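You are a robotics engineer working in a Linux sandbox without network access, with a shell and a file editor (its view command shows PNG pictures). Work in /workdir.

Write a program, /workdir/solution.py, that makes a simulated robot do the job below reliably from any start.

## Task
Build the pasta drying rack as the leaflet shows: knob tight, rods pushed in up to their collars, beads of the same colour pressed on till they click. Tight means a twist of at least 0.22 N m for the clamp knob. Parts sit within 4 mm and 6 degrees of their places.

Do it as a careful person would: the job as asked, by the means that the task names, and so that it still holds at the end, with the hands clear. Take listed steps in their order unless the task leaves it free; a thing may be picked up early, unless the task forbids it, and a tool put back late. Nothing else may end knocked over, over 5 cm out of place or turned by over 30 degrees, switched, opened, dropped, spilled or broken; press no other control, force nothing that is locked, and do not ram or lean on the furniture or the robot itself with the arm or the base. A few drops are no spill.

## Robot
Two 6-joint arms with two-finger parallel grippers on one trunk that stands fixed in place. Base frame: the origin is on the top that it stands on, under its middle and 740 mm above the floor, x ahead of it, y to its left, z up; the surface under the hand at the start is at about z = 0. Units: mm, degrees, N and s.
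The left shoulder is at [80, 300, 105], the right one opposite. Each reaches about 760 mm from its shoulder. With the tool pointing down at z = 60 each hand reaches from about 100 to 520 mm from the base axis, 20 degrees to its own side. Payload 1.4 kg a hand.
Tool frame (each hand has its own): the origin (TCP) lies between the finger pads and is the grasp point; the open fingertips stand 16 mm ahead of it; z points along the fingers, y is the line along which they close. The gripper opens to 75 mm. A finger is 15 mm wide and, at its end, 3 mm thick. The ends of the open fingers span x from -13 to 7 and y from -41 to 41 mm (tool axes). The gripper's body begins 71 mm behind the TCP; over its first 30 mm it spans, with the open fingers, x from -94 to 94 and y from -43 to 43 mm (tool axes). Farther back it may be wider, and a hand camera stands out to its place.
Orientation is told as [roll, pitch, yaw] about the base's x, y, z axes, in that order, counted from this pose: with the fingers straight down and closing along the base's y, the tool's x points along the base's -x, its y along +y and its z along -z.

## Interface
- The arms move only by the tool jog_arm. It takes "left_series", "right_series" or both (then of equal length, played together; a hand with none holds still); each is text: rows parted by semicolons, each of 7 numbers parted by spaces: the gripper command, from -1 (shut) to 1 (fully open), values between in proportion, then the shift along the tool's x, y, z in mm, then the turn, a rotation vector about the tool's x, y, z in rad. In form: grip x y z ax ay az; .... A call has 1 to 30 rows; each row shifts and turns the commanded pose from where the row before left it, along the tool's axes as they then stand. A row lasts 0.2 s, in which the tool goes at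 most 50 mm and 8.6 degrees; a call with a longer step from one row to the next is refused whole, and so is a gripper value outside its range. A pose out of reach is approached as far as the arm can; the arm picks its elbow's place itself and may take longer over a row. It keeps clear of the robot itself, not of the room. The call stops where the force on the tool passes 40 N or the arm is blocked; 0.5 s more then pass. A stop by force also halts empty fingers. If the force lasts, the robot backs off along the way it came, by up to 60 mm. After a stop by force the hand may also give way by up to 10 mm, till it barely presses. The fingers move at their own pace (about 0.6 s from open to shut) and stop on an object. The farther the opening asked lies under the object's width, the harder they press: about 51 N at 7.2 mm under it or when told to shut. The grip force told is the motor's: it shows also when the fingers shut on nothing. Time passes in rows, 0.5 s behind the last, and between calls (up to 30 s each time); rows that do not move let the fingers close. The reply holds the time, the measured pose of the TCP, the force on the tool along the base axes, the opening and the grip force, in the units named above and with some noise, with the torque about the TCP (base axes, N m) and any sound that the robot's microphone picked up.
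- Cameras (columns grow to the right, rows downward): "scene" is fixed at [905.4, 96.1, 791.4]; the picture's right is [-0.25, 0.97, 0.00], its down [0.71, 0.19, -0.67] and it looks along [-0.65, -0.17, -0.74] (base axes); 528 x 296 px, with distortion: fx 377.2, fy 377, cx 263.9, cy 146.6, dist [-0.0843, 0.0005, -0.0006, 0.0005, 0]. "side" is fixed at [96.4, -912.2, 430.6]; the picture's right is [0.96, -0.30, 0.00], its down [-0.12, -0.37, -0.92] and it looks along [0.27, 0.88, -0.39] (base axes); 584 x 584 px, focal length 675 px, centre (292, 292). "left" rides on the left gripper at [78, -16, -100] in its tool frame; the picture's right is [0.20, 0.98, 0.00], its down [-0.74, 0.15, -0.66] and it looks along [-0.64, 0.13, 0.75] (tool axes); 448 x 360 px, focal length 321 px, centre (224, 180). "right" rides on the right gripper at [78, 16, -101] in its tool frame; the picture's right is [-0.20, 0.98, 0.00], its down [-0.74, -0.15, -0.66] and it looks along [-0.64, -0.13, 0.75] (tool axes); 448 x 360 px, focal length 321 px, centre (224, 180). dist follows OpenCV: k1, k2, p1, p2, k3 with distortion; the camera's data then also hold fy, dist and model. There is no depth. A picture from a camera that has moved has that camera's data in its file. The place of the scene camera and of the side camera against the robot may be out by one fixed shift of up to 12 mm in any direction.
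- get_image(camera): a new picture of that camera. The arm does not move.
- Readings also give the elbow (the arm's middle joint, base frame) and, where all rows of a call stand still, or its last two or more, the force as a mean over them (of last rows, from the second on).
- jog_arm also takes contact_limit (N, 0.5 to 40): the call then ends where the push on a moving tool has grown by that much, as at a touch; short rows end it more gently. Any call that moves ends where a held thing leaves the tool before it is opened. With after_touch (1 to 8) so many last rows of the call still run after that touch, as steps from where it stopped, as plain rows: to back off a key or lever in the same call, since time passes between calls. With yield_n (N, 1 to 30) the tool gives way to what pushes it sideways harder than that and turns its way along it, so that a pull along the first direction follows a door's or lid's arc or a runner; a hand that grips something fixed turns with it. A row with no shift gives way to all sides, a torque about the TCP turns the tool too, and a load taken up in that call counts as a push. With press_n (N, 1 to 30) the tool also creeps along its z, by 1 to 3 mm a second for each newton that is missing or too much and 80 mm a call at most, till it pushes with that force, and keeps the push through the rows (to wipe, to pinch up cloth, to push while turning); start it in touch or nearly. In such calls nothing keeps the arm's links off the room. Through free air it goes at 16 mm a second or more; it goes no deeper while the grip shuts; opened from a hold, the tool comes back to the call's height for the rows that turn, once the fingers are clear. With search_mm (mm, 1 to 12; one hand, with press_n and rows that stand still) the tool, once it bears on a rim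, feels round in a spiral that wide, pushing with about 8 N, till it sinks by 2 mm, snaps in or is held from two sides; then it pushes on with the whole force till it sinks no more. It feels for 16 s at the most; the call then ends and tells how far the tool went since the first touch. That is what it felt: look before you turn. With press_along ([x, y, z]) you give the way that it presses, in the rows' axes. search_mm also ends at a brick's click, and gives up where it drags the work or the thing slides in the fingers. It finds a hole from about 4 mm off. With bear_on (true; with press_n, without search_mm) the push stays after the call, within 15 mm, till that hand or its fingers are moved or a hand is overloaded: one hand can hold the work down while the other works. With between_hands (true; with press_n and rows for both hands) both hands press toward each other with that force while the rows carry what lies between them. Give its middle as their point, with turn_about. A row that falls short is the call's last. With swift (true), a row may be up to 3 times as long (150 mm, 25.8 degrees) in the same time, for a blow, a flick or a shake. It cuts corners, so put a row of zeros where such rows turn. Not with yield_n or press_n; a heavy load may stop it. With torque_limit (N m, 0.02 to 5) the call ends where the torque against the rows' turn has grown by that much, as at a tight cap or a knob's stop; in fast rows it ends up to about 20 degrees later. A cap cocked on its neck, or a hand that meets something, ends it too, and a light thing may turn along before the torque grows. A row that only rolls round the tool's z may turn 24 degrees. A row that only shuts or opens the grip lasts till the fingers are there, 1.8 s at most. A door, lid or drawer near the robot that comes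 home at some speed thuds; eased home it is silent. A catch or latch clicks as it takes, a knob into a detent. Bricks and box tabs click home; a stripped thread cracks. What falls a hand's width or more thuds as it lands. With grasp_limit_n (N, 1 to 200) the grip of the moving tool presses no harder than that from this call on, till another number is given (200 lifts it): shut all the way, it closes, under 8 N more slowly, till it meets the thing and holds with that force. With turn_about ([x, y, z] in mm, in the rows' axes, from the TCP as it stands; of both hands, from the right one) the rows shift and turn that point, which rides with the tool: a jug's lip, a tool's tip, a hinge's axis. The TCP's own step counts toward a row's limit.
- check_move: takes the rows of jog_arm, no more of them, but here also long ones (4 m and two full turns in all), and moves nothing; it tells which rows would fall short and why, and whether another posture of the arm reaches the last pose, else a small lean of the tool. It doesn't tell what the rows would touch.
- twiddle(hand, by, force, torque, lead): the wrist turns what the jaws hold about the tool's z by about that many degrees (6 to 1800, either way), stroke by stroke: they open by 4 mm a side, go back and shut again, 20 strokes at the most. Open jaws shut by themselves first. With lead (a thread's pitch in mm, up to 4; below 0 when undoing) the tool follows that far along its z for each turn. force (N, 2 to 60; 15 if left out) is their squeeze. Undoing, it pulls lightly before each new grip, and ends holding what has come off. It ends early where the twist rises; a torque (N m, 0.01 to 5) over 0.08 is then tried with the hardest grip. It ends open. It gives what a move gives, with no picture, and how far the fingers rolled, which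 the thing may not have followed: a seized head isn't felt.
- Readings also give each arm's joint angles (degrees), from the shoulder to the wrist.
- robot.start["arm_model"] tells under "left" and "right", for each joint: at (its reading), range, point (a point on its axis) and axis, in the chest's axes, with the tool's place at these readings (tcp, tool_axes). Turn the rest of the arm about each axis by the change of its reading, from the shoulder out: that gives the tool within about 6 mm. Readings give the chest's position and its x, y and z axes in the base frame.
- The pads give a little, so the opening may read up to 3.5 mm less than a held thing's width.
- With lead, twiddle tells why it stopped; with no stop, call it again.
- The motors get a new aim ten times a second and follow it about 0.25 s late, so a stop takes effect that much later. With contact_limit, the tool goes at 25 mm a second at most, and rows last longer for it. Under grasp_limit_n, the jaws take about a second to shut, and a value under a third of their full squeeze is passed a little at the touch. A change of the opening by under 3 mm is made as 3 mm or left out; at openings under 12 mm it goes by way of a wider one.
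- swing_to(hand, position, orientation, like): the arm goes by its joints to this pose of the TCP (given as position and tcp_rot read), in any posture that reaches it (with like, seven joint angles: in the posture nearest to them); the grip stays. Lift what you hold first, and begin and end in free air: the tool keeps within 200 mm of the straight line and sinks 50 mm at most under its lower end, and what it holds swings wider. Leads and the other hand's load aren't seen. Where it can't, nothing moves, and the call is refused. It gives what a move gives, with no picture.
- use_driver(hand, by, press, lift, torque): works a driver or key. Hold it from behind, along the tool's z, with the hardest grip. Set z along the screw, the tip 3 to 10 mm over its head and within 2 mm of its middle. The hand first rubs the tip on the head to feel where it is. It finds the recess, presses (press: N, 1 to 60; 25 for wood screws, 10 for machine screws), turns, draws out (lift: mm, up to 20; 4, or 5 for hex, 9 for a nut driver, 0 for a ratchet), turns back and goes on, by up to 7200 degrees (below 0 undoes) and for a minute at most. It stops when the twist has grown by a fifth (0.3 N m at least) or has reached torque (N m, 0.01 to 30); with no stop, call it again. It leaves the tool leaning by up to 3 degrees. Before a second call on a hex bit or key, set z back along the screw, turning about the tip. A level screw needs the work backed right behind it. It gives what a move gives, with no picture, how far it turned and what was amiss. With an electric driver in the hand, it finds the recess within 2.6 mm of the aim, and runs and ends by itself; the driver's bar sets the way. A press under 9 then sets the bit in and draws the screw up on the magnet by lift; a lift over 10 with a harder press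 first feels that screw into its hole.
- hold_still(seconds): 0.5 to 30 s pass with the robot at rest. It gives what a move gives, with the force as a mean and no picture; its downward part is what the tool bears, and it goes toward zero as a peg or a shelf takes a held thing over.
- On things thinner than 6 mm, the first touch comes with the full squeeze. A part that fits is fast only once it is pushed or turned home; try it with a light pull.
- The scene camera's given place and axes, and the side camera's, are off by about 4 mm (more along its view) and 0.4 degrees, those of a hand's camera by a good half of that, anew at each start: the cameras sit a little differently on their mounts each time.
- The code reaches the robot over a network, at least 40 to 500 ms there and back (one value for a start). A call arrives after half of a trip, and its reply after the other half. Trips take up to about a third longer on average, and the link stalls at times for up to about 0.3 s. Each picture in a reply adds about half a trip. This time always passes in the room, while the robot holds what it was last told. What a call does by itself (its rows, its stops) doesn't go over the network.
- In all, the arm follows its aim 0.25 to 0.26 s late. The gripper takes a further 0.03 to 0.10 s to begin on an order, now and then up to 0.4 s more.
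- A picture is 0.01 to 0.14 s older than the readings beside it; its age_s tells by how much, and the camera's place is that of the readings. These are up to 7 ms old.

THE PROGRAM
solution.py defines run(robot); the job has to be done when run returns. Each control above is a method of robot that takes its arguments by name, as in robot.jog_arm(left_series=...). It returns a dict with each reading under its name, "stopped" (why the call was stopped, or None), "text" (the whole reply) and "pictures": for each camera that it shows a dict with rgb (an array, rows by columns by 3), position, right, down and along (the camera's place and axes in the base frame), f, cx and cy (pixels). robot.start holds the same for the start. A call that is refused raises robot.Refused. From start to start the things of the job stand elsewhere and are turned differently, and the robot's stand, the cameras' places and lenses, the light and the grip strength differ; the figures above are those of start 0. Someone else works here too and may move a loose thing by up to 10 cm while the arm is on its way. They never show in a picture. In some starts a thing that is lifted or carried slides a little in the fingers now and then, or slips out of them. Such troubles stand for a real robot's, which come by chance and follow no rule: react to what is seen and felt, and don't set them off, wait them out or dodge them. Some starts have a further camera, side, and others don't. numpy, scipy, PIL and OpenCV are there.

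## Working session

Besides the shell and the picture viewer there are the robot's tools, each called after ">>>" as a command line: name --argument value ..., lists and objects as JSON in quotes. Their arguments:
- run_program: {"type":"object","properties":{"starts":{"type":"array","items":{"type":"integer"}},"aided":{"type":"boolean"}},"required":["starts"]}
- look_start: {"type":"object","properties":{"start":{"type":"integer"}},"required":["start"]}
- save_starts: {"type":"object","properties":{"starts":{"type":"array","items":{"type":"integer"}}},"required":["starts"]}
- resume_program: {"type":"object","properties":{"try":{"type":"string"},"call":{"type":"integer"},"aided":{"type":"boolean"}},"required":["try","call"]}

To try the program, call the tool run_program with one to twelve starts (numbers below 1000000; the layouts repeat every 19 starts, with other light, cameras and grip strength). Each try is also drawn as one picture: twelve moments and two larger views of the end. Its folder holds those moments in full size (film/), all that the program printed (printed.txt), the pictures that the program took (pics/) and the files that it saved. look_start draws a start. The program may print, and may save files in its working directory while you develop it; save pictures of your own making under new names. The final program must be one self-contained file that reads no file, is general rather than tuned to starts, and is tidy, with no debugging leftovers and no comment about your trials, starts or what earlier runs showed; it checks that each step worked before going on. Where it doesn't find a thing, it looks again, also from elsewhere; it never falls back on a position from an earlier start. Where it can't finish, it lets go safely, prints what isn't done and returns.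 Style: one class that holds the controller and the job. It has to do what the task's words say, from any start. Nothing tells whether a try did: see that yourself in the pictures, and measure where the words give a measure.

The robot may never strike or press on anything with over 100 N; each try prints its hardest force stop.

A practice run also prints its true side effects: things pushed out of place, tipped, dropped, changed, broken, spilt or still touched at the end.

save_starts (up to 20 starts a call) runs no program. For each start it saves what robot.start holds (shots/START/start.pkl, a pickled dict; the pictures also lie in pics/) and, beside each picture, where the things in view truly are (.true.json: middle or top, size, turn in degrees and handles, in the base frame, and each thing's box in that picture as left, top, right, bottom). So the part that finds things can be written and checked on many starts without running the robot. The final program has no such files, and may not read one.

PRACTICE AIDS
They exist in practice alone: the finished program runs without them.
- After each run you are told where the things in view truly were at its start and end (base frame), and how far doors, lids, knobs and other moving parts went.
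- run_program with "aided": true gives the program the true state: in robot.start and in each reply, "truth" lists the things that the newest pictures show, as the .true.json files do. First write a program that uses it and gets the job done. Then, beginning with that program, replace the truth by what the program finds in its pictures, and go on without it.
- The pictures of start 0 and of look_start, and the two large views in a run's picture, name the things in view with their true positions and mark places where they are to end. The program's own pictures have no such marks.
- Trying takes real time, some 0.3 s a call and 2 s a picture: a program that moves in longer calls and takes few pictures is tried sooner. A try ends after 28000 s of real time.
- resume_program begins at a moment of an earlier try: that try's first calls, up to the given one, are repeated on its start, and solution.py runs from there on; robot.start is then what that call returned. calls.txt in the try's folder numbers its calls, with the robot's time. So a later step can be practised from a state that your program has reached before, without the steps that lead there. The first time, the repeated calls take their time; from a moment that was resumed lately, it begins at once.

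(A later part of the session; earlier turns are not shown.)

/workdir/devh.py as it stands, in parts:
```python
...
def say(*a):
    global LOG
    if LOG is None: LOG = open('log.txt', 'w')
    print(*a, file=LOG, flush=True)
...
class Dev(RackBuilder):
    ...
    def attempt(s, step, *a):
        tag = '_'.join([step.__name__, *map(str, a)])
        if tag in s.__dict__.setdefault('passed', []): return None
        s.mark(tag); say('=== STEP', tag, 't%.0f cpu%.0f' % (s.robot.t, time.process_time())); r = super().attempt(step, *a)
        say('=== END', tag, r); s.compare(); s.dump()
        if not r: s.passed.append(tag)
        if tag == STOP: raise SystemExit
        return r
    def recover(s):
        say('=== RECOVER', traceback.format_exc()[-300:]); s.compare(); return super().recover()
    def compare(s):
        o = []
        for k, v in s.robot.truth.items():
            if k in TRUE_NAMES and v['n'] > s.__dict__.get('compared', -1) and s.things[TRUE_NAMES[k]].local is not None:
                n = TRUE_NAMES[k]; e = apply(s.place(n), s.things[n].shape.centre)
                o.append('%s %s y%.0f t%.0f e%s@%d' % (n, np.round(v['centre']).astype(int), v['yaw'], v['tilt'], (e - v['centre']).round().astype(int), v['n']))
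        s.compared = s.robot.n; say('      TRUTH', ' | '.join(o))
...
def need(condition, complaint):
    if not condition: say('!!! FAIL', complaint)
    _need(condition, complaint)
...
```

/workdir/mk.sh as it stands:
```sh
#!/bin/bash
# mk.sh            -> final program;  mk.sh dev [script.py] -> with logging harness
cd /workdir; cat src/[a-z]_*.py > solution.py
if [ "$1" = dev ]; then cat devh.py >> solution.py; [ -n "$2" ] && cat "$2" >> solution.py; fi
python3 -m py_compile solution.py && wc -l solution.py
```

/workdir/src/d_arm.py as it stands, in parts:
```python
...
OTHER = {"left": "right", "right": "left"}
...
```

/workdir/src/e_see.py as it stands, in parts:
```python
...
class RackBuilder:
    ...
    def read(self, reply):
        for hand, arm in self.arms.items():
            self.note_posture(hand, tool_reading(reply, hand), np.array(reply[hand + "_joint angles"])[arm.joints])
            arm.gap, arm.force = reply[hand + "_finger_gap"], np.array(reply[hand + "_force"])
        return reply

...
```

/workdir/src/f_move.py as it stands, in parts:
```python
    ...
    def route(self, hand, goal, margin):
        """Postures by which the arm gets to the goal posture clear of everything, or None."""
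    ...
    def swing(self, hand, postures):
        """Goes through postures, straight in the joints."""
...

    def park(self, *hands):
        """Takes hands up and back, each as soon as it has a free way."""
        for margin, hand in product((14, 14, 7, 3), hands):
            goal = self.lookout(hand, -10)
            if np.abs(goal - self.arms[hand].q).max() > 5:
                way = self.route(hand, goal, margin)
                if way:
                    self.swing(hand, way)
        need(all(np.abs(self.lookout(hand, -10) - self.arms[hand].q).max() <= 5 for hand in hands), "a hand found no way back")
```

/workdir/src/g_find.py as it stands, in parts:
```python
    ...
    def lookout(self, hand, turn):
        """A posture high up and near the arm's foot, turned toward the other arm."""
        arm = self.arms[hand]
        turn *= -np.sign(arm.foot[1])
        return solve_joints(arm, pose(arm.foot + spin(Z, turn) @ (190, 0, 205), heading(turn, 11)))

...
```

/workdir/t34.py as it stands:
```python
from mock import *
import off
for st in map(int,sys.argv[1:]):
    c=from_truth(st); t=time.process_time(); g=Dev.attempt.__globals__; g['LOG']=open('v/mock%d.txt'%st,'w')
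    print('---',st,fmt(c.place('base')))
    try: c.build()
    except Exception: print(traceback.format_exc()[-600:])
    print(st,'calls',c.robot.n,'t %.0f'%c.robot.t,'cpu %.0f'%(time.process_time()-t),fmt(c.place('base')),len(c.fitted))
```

```bash
cd /workdir && python3 - <<'E'
s=open('src/f_move.py').read()
a=s.index("    def park(self")
s=s[:a]+'''    def go_home(self, hand, margin):
        goal = self.lookout(hand, -10)
        if np.abs(goal - self.arms[hand].q).max() < 5:
            return True
        way = self.route(hand, goal, margin)
        return way is not None and self.swing(hand, way)

    def park(self, hand):
        """Takes a hand up and back; the other one makes way for it if need be."""
        for margin in (14, 7, 3):
            if self.go_home(hand, margin) or self.go_home(OTHER[hand], margin) and self.go_home(hand, margin):
                return
        need(False, f"the {hand} hand found no way back")
'''
open('src/f_move.py','w').write(s)
s=open('devh.py').read()
s=s.replace("""'t%.0f cpu%.0f' % (s.robot.t, time.process_time()))""","""'t%.0f cpu%.0f' % (s.robot.t, time.process_time()), time.strftime('%H:%M:%S'))""")
s=s.replace("say('=== RECOVER', traceback.format_exc()[-300:])","say('=== RECOVER')")
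s=s.replace("""o.append('%s %s y%.0f t%.0f e%s@%d' % (n, np.round(v['centre']).astype(int), v['yaw'], v['tilt'], (e - v['centre']).round().astype(int), v['n']))""",
"""key = (v['centre'], v['yaw'], v['tilt'])
                if s.__dict__.setdefault('told', {}).get(n) != key or np.abs(e - v['centre']).max() > 3.5:
                    o.append('%s %s y%.0f t%.0f e%s' % (n, np.round(v['centre']).astype(int), v['yaw'], v['tilt'], (e - v['centre']).round().astype(int)))
                s.told[n] = key""")
open('devh.py','w').write(s)
E
python3 t34.py 8 2 && ./mk.sh dev
```

```text
--- 8 [304. -96.   0.] y2.0 t0.0
8 calls 389 t 718 cpu 33 [304. -96.   0.] y2.0 t0.0 12
--- 2 [220. -96.   0.] y-1.0 t0.0
2 calls 394 t 704 cpu 35 [290.5 -50.2   0. ] y-3.1 t0.0 12
2087 solution.py
```

>>> run_program --starts '[38,20,47,29]' --aided true

```text
start 38: the program ran to its end; ended at 305 s after 185 calls; force stops 0; side effects: none; picture: runs/031_start38/film.png
truly, at the start (base frame, mm): pasta rack base middle [394.0, -35.0, 15.0], turned 1.0 degrees; pasta rack post middle [475.0, 280.0, 95.0], turned -90.0 degrees; pasta rack beam middle [395.0, 115.0, 29.0], turned -90.0 degrees; clamp disc middle [420.0, 280.0, 22.0], turned -90.0 degrees; red drying rod middle [355.0, -346.0, 29.0], turned 5.0 degrees; yellow drying rod middle [405.0, -342.0, 29.0], turned 5.0 degrees; green drying rod middle [455.0, -337.0, 29.0], turned 5.0 degrees; blue drying rod middle [305.0, -351.0, 29.0], turned 5.0 degrees; clamp knob middle [484.0, 178.0, 31.0], turned 113.0 degrees; red end bead middle [310.0, 205.0, 26.0], turned 160.0 degrees; yellow end bead middle [365.0, 205.0, 26.0], turned 160.0 degrees; green end bead middle [310.0, 280.0, 26.0], turned 160.0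 degrees; blue end bead middle [365.0, 280.0, 26.0], turned 160.0 degrees; rod holder middle [379.0, -344.0, 15.0], turned -85.0 degrees; pasta rack parts holder middle [395.0, 195.0, 9.0], turned -90.0 degrees; pasta drying rack leaflet middle [615.0, -40.0, 133.0], turned -90.0 degrees
truly, at the end (base frame, mm): pasta rack base middle [366.0, -67.0, 15.0], turned -91.0 degrees; pasta rack post middle [366.0, -67.0, 99.0], turned 89.0 degrees; pasta rack beam middle [366.0, -67.0, 151.0], turned -90.0 degrees; clamp disc middle [366.0, -67.0, 170.0], turned -136.0 degrees; red drying rod middle [355.0, -346.0, 29.0], turned 5.0 degrees; yellow drying rod middle [405.0, -342.0, 29.0], turned 5.0 degrees; green drying rod middle [455.0, -337.0, 29.0], turned 5.0 degrees; blue drying rod middle [305.0, -351.0, 29.0], turned 5.0 degrees; clamp knob middle [366.0, -67.0, 198.0], turned 83.0 degrees; red end bead middle [310.0, 205.0, 26.0], turned 160.0 degrees; yellow end bead middle [365.0, 205.0, 26.0], turned 160.0 degrees; green end bead middle [310.0, 280.0, 26.0], turned 160.0 degrees; blue end bead middle [365.0, 280.0, 26.0], turned 160.0 degrees; rod holder middle [379.0, -344.0, 15.0], turned -85.0 degrees; pasta rack parts holder middle [395.0, 195.0, 9.0], turned -90.0 degrees
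Trouble: the post is not where it was
Trouble: there is no way to the knob
Trouble: there is no way to the knob
Trouble: there is no way to the knob
Trouble: there is no way to the knob
Trouble: there is no way to the knob
Trouble: there is no way to the knob
Not done: knob tight
calls 185 pics 56 cpu 50

start 20: the program ran to its end; ended at 393 s after 252 calls; force stops 0; side effects: none; picture: runs/031_start20/film.png
truly, at the start (base frame, mm): pasta rack base middle [310.0, -75.0, 15.0], turned -105.0 degrees; pasta rack post middle [459.0, 247.0, 95.0], turned -90.0 degrees; pasta rack beam middle [379.0, 83.0, 29.0], turned -90.0 degrees; clamp disc middle [404.0, 247.0, 22.0], turned -90.0 degrees; red drying rod middle [354.0, -341.0, 29.0], turned 1.0 degrees; yellow drying rod middle [404.0, -341.0, 29.0], turned 1.0 degrees; green drying rod middle [454.0, -340.0, 29.0], turned 1.0 degrees; blue drying rod middle [304.0, -342.0, 29.0], turned 1.0 degrees; clamp knob middle [469.0, 172.0, 31.0], turned -70.0 degrees; red end bead middle [294.0, 173.0, 26.0], turned 159.0 degrees; yellow end bead middle [349.0, 173.0, 26.0], turned 159.0 degrees; green end bead middle [294.0, 248.0, 26.0], turned 159.0 degrees; blue end bead middle [349.0, 248.0, 26.0], turned 159.0 degrees; rod holder middle [378.0, -341.0, 15.0], turned -89.0 degrees; pasta rack parts holder middle [379.0, 163.0, 9.0], turned -90.0 degrees; pasta drying rack leaflet middle [615.0, -90.0, 133.0], turned -90.0 degrees
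truly, at the end (base frame, mm): pasta rack base middle [296.0, -94.0, 15.0], turned -94.0 degrees; pasta rack post middle [297.0, -94.0, 99.0], turned -94.0 degrees; pasta rack beam middle [297.0, -94.0, 151.0], turned -94.0 degrees; clamp disc middle [297.0, -94.0, 170.0], turned -129.0 degrees; red drying rod middle [354.0, -341.0, 29.0], turned 1.0 degrees; yellow drying rod middle [404.0, -341.0, 29.0], turned 1.0 degrees; green drying rod middle [454.0, -340.0, 29.0], turned 1.0 degrees; blue drying rod middle [304.0, -342.0, 29.0], turned 1.0 degrees; clamp knob middle [297.0, -94.0, 198.0], turned 157.0 degrees; red end bead middle [294.0, 173.0, 26.0], turned 160.0 degrees; yellow end bead middle [349.0, 173.0, 26.0], turned 160.0 degrees; green end bead middle [294.0, 248.0, 26.0], turned 160.0 degrees; blue end bead middle [349.0, 248.0, 26.0], turned 160.0 degrees; rod holder middle [378.0, -341.0, 15.0], turned -89.0 degrees; pasta rack parts holder middle [379.0, 163.0, 9.0], turned -90.0 degrees
Trouble: the post is not where it was
Trouble: the post is not where it was
Trouble: there is no way to the knob
Trouble: there is no way to the knob
Trouble: the knob is not where it was
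Trouble: the knob is not where it was
Trouble: the knob is not where it was
Trouble: the knob is not where it was
Not done: knob tight
calls 252 pics 69 cpu 42

start 47: the program ran to its end; ended at 178 s after 111 calls; force stops 0; side effects: pr beam is still touched; picture: runs/031_start47/film.png
truly, at the start (base frame, mm): pasta rack base middle [246.0, -32.0, 15.0], turned 97.0 degrees; pasta rack post middle [415.0, 279.0, 95.0], turned -92.0 degrees; pasta rack beam middle [316.0, 139.0, 29.0], turned 83.0 degrees; clamp disc middle [360.0, 282.0, 22.0], turned -92.0 degrees; red drying rod middle [318.0, -324.0, 29.0], turned 4.0 degrees; yellow drying rod middle [368.0, -320.0, 29.0], turned 4.0 degrees; green drying rod middle [418.0, -316.0, 29.0], turned 4.0 degrees; blue drying rod middle [268.0, -328.0, 29.0], turned 4.0 degrees; clamp knob middle [542.0, 236.0, 15.0], turned 85.0 degrees; red end bead middle [247.0, 211.0, 26.0], turned 157.0 degrees; yellow end bead middle [302.0, 209.0, 26.0], turned 157.0 degrees; green end bead middle [250.0, 286.0, 26.0], turned 157.0 degrees; blue end bead middle [305.0, 284.0, 26.0], turned 157.0 degrees; rod holder middle [343.0, -322.0, 15.0], turned -86.0 degrees; pasta rack parts holder middle [331.0, 198.0, 9.0], turned -92.0 degrees; pasta drying rack leaflet middle [565.0, -40.0, 133.0], turned -90.0 degrees
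truly, at the end (base frame, mm): pasta rack base middle [246.0, -32.0, 15.0], turned 97.0 degrees; pasta rack post middle [246.0, -32.0, 99.0], turned -84.0 degrees; pasta rack beam middle [240.0, -333.0, 198.0], turned -100.0 degrees; clamp disc middle [360.0, 282.0, 22.0], turned -92.0 degrees; red drying rod middle [318.0, -324.0, 29.0], turned 4.0 degrees; yellow drying rod middle [368.0, -320.0, 29.0], turned 4.0 degrees; green drying rod middle [418.0, -316.0, 29.0], turned 4.0 degrees; blue drying rod middle [268.0, -328.0, 29.0], turned 4.0 degrees; clamp knob middle [542.0, 236.0, 15.0], turned 85.0 degrees; red end bead middle [247.0, 211.0, 26.0], turned 157.0 degrees; yellow end bead middle [302.0, 209.0, 26.0], turned 157.0 degrees; green end bead middle [250.0, 286.0, 26.0], turned 157.0 degrees; blue end bead middle [305.0, 284.0, 26.0], turned 157.0 degrees; rod holder middle [343.0, -322.0, 15.0], turned -86.0 degrees; pasta rack parts holder middle [331.0, 198.0, 9.0], turned -92.0 degrees; pasta drying rack leaflet middle [565.0, -40.0, 133.0], turned -90.0 degrees
Trouble: the post is not where it was
Trouble: the beam does not show in the fingers
Trouble: the beam does not show in the fingers
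Trouble: the beam does not show in the fingers
Trouble: the beam does not show in the fingers
Trouble: the beam does not show in the fingers
Not done: beam
calls 111 pics 44 cpu 40

start 29: the program ran to its end; ended at 2020 s after 1144 calls; force stops 0; side effects: none; picture: runs/031_start29/film.png
truly, at the start (base frame, mm): pasta rack base middle [278.0, 11.0, 15.0], turned -81.0 degrees; pasta rack post middle [407.0, 335.0, 95.0], turned -87.0 degrees; pasta rack beam middle [337.0, 165.0, 29.0], turned -87.0 degrees; clamp disc middle [352.0, 331.0, 22.0], turned -87.0 degrees; red drying rod middle [299.0, -261.0, 29.0], turned 11.0 degrees; yellow drying rod middle [348.0, -252.0, 29.0], turned 11.0 degrees; green drying rod middle [397.0, -243.0, 29.0], turned 11.0 degrees; blue drying rod middle [250.0, -271.0, 29.0], turned 11.0 degrees; clamp knob middle [382.0, 228.0, 31.0], turned -102.0 degrees; red end bead middle [247.0, 250.0, 26.0], turned 163.0 degrees; yellow end bead middle [301.0, 253.0, 26.0], turned 163.0 degrees; green end bead middle [242.0, 325.0, 26.0], turned 163.0 degrees; blue end bead middle [297.0, 328.0, 26.0], turned 163.0 degrees; pasta rack parts holder middle [332.0, 245.0, 9.0], turned -87.0 degrees; rod holder middle [323.0, -257.0, 15.0], turned -79.0 degrees; pasta drying rack leaflet middle [565.0, 10.0, 133.0], turned -90.0 degrees
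truly, at the end (base frame, mm): pasta rack base middle [279.0, 11.0, 15.0], turned -82.0 degrees; pasta rack post middle [279.0, 11.0, 99.0], turned -82.0 degrees; pasta rack beam middle [279.0, 11.0, 151.0], turned -82.0 degrees; clamp disc middle [278.0, 11.0, 170.0], turned -148.0 degrees; red drying rod middle [192.0, -1.0, 150.0], turned -172.0 degrees; yellow drying rod middle [237.0, 5.0, 150.0], turned 9.0 degrees; green drying rod middle [320.0, 16.0, 150.0], turned 8.0 degrees; blue drying rod middle [366.0, 22.0, 150.0], turned -173.0 degrees; clamp knob middle [279.0, 11.0, 191.0], turned 117.0 degrees; red end bead middle [176.0, 117.0, 150.0], turned 16.0 degrees; yellow end bead middle [219.0, 122.0, 150.0], turned 15.0 degrees; green end bead middle [304.0, 134.0, 150.0], turned -170.0 degrees; blue end bead middle [350.0, 140.0, 150.0], turned -174.0 degrees; rod holder middle [323.0, -257.0, 15.0], turned -79.0 degrees; pasta rack parts holder middle [330.0, 247.0, 9.0], turned -86.0 degrees
Trouble: the post is not where it was
Trouble: the knob is not where it was
Trouble: the blue rod is stuck in its hole
Trouble: the blue rod is stuck in its hole
Trouble: the green bead is not where it was
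Trouble: the yellow bead found no way in
Trouble: the yellow bead found no way in
calls 1144 pics 271 cpu 99
```

View /workdir/runs/031_start29/film.png

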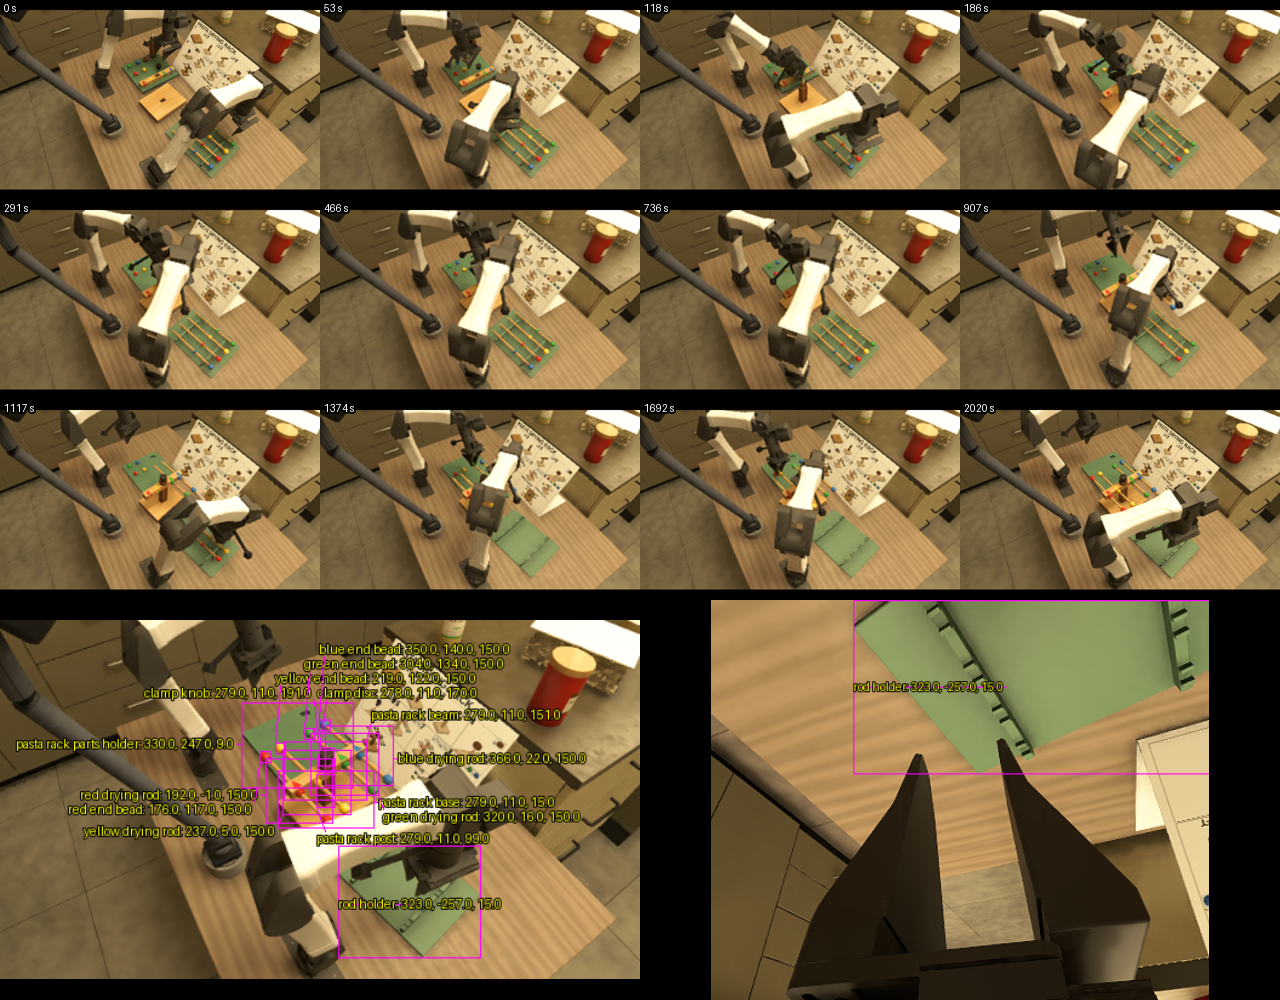

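```bash
cd /workdir; cat > st.sh <<'E'
#!/bin/bash
# st.sh run start : step summary
grep -E "=== (STEP|REC)|FAIL|TRUTH .|Traceback" runs/$(printf %03d $1)_start$2/log.txt | sed 's/  */ /g; s/\[ /[/g; s/=== //' | sed '2d' | cut -c1-${W:-230}
E
chmod +x st.sh; for s in 29 38; do ./st.sh 31 $s; done
```

```text
STEP survey t0 cpu1 19:44:04
STEP fit_post t53 cpu25 19:45:17
 TRUTH post [278 11 99] y-82 t0 e[1 1 0]
STEP fit_beam t105 cpu27 19:46:06
!!! FAIL the post is not where it was
RECOVER
 TRUTH beam [276 12 212] y-81 t1 e[1 2 2]
 TRUTH post [279 11 99] y-82 t0 e[1 3 0] | beam [279 11 151] y-81 t0 e[1 3 0]
STEP fit_disc t149 cpu32 19:46:55
 TRUTH disc [278 10 170] y-138 t0 e[2 3 1] | knob [407 284 31] y-114 t0 e[-25 -54 0]
STEP fit_knob t189 cpu35 19:47:39
!!! FAIL the knob is not where it was
RECOVER
 TRUTH knob [407 284 31] y-114 t0 e[-25 -54 0]
 TRUTH post [278 11 99] y-81 t0 e[1 2 0] | knob [278 11 198] y-165 t0 e[2 2 1]
STEP tighten_knob t230 cpu37 19:48:27
 TRUTH base [278 11 15] y-82 t0 e[1 1 2] | post [278 11 99] y-82 t0 e[1 1 0] | beam [278 11 151] y-85 t0 e[2 1 0] | disc [278 11 170] y-150 t0 e[2 1 1] | knob [278 11 191] y115 t0 e[2 1 0]
STEP fit_rod_blue t875 cpu44 19:56:05
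!!! FAIL the blue rod is stuck in its hole
RECOVER
 TRUTH post [279 11 99] y-82 t1 e[0 1 0] | beam [280 11 151] y-82 t1 e[-1 0 0] | disc [280 11 170] y-149 t1 e[0 1 1] | green rod [398 -243 29] y11 t90 e[-3 0 0] | blue rod [384 -101 149] y163 t90 e[1 1 0] | knob [280 11 191] y116 
!!! FAIL the blue rod is stuck in its hole
RECOVER
 TRUTH post [278 11 99] y-82 t0 e[1 1 0] | beam [278 11 151] y-81 t0 e[1 1 0] | disc [278 11 170] y-148 t0 e[2 1 1] | blue rod [381 -100 151] y153 t91 e[1 1 0] | knob [278 11 191] y116 t0 e[2 1 0]
 TRUTH post [278 11 99] y-81 t0 e[1 1 0] | disc [278 11 170] y-147 t0 e[2 1 1] | blue rod [365 25 151] y-130 t88 e[1 1 -1] | knob [278 11 191] y117 t0 e[2 1 0]
STEP fit_rod_green t1046 cpu52 19:59:49
 TRUTH post [279 11 99] y-81 t0 e[0 1 0] | beam [279 11 151] y-81 t0 e[0 4 0] | disc [278 11 170] y-148 t0 e[1 1 1] | green rod [320 17 151] y-2 t88 e[0 5 0] | blue rod [366 24 151] y-158 t88 e[0 5 -1] | knob [279 11 191] y116 t0 
STEP fit_rod_yellow t1109 cpu56 20:00:58
 TRUTH post [279 11 99] y-82 t0 e[-1 1 0] | beam [279 11 151] y-81 t0 e[0 6 1] | yellow rod [237 4 151] y-31 t88 e[1 6 1] | green rod [320 17 151] y-3 t88 e[1 6 0] | blue rod [366 24 151] y-161 t88 e[0 6 -1]
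STEP fit_rod_red t1162 cpu59 20:02:01
 TRUTH post [278 11 99] y-83 t0 e[0 1 0] | beam [278 11 151] y-83 t0 e[2 1 1] | disc [278 11 170] y-149 t0 e[1 1 1] | red rod [191 -1 151] y-111 t88 e[1 2 2] | yellow rod [237 5 151] y-3 t88 e[1 2 1] | green rod [320 16 151] y-4 t
STEP fit_bead_blue t1218 cpu62 20:03:22
 TRUTH post [278 11 99] y-82 t0 e[1 1 0] | beam [278 11 151] y-82 t0 e[1 2 0] | disc [278 11 170] y-148 t0 e[1 1 1] | red rod [191 -2 151] y-161 t88 e[1 3 1] | yellow rod [237 5 151] y-2 t88 e[0 2 1] | green rod [320 17 151] y-3 t
STEP fit_bead_green t1296 cpu65 20:08:04
!!! FAIL the green bead is not where it was
RECOVER
 TRUTH red bead [245 248 26] y164 t90 e[2 4 0] | green bead [238 359 26] y173 t90 e[5 -31 0]
 TRUTH post [279 11 99] y-81 t0 e[0 2 0] | beam [279 11 151] y-81 t0 e[0 2 0] | red rod [192 -3 151] y-160 t88 e[0 4 1] | yellow rod [237 4 151] y-2 t88 e[1 4 1] | green rod [320 17 150] y8 t90 e[1 3 1] | blue rod [366 24 150] y-1
STEP fit_bead_yellow t1444 cpu72 20:16:46
!!! FAIL the yellow bead found no way in
RECOVER
 TRUTH red rod [192 -3 151] y-161 t88 e[1 4 1] | yellow rod [237 1 151] y2 t89 e[2 2 1] | green rod [320 17 150] y9 t90 e[1 2 1] | blue rod [365 24 150] y-172 t90 e[2 2 0] | knob [278 11 191] y117 t0 e[2 2 0] | red bead [245 248 2
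!!! FAIL the yellow bead found no way in
RECOVER
 TRUTH post [279 11 99] y-82 t0 e[0 2 0] | beam [279 11 151] y-82 t0 e[1 3 0] | disc [279 11 170] y-148 t0 e[1 2 1] | red rod [192 -2 151] y-161 t88 e[1 4 1] | yellow rod [238 -4 151] y1 t89 e[2 2 0] | green rod [320 17 150] y8 t9
 TRUTH base [279 11 15] y-82 t0 e[-1 3 2] | beam [279 11 151] y-82 t0 e[1 4 0] | disc [278 11 170] y-148 t0 e[2 2 1] | red rod [192 -2 151] y-161 t88 e[1 6 2] | yellow rod [237 5 150] y9 t90 e[1 5 2] | green rod [320 16 150] y8 t9
STEP fit_bead_red t1851 cpu91 20:34:33
 TRUTH beam [279 11 151] y-82 t0 e[1 7 0] | red rod [192 -1 150] y-172 t90 e[0 8 3] | yellow rod [237 5 150] y9 t90 e[1 8 2] | green rod [320 16 150] y8 t90 e[1 8 1] | blue rod [366 22 150] y-173 t90 e[1 7 0] | knob [279 11 191] y
STEP park_left t2012 cpu98 20:40:33
 TRUTH beam [279 11 151] y-82 t0 e[1 7 0] | red rod [192 -1 150] y-172 t90 e[0 8 3] | yellow rod [237 5 150] y9 t90 e[1 8 2] | green rod [320 16 150] y8 t90 e[1 8 1] | blue rod [366 22 150] y-173 t90 e[1 7 0] | red bead [176 117 1
STEP park_right t2016 cpu99 20:40:36
 TRUTH beam [279 11 151] y-82 t0 e[1 7 0] | red rod [192 -1 150] y-172 t90 e[0 8 3] | yellow rod [237 5 150] y9 t90 e[1 8 2] | green rod [320 16 150] y8 t90 e[1 8 1] | blue rod [366 22 150] y-173 t90 e[1 7 0] | red bead [176 117 1
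STEP survey t0 cpu1 19:44:05
STEP fit_post t48 cpu25 19:45:16
 TRUTH post [394 -35 99] y-179 t0 e[0 0 -1]
STEP fit_beam t98 cpu27 19:46:03
!!! FAIL the post is not where it was
RECOVER
 TRUTH base [366 -67 15] y-91 t0 e[1 -1 2] | post [366 -67 99] y89 t0 e[1 -1 -1] | beam [363 -67 212] y-93 t1 e[2 1 1]
 TRUTH beam [365 -67 151] y-90 t0 e[2 1 0]
STEP fit_disc t209 cpu44 19:48:23
 TRUTH beam [365 -66 151] y-90 t0 e[2 0 0] | disc [366 -67 170] y-136 t0 e[1 1 0]
STEP fit_knob t247 cpu47 19:49:04
 TRUTH beam [366 -67 151] y-90 t0 e[1 1 0] | knob [366 -67 198] y83 t0 e[1 1 0]
STEP tighten_knob t282 cpu49 19:49:39
!!! FAIL there is no way to the knob
RECOVER
!!! FAIL there is no way to the knob
RECOVER
!!! FAIL there is no way to the knob
RECOVER
!!! FAIL there is no way to the knob
RECOVER
!!! FAIL there is no way to the knob
RECOVER
!!! FAIL there is no way to the knob
STEP park_left t300 cpu50 19:49:52
STEP park_right t303 cpu50 19:49:54
```

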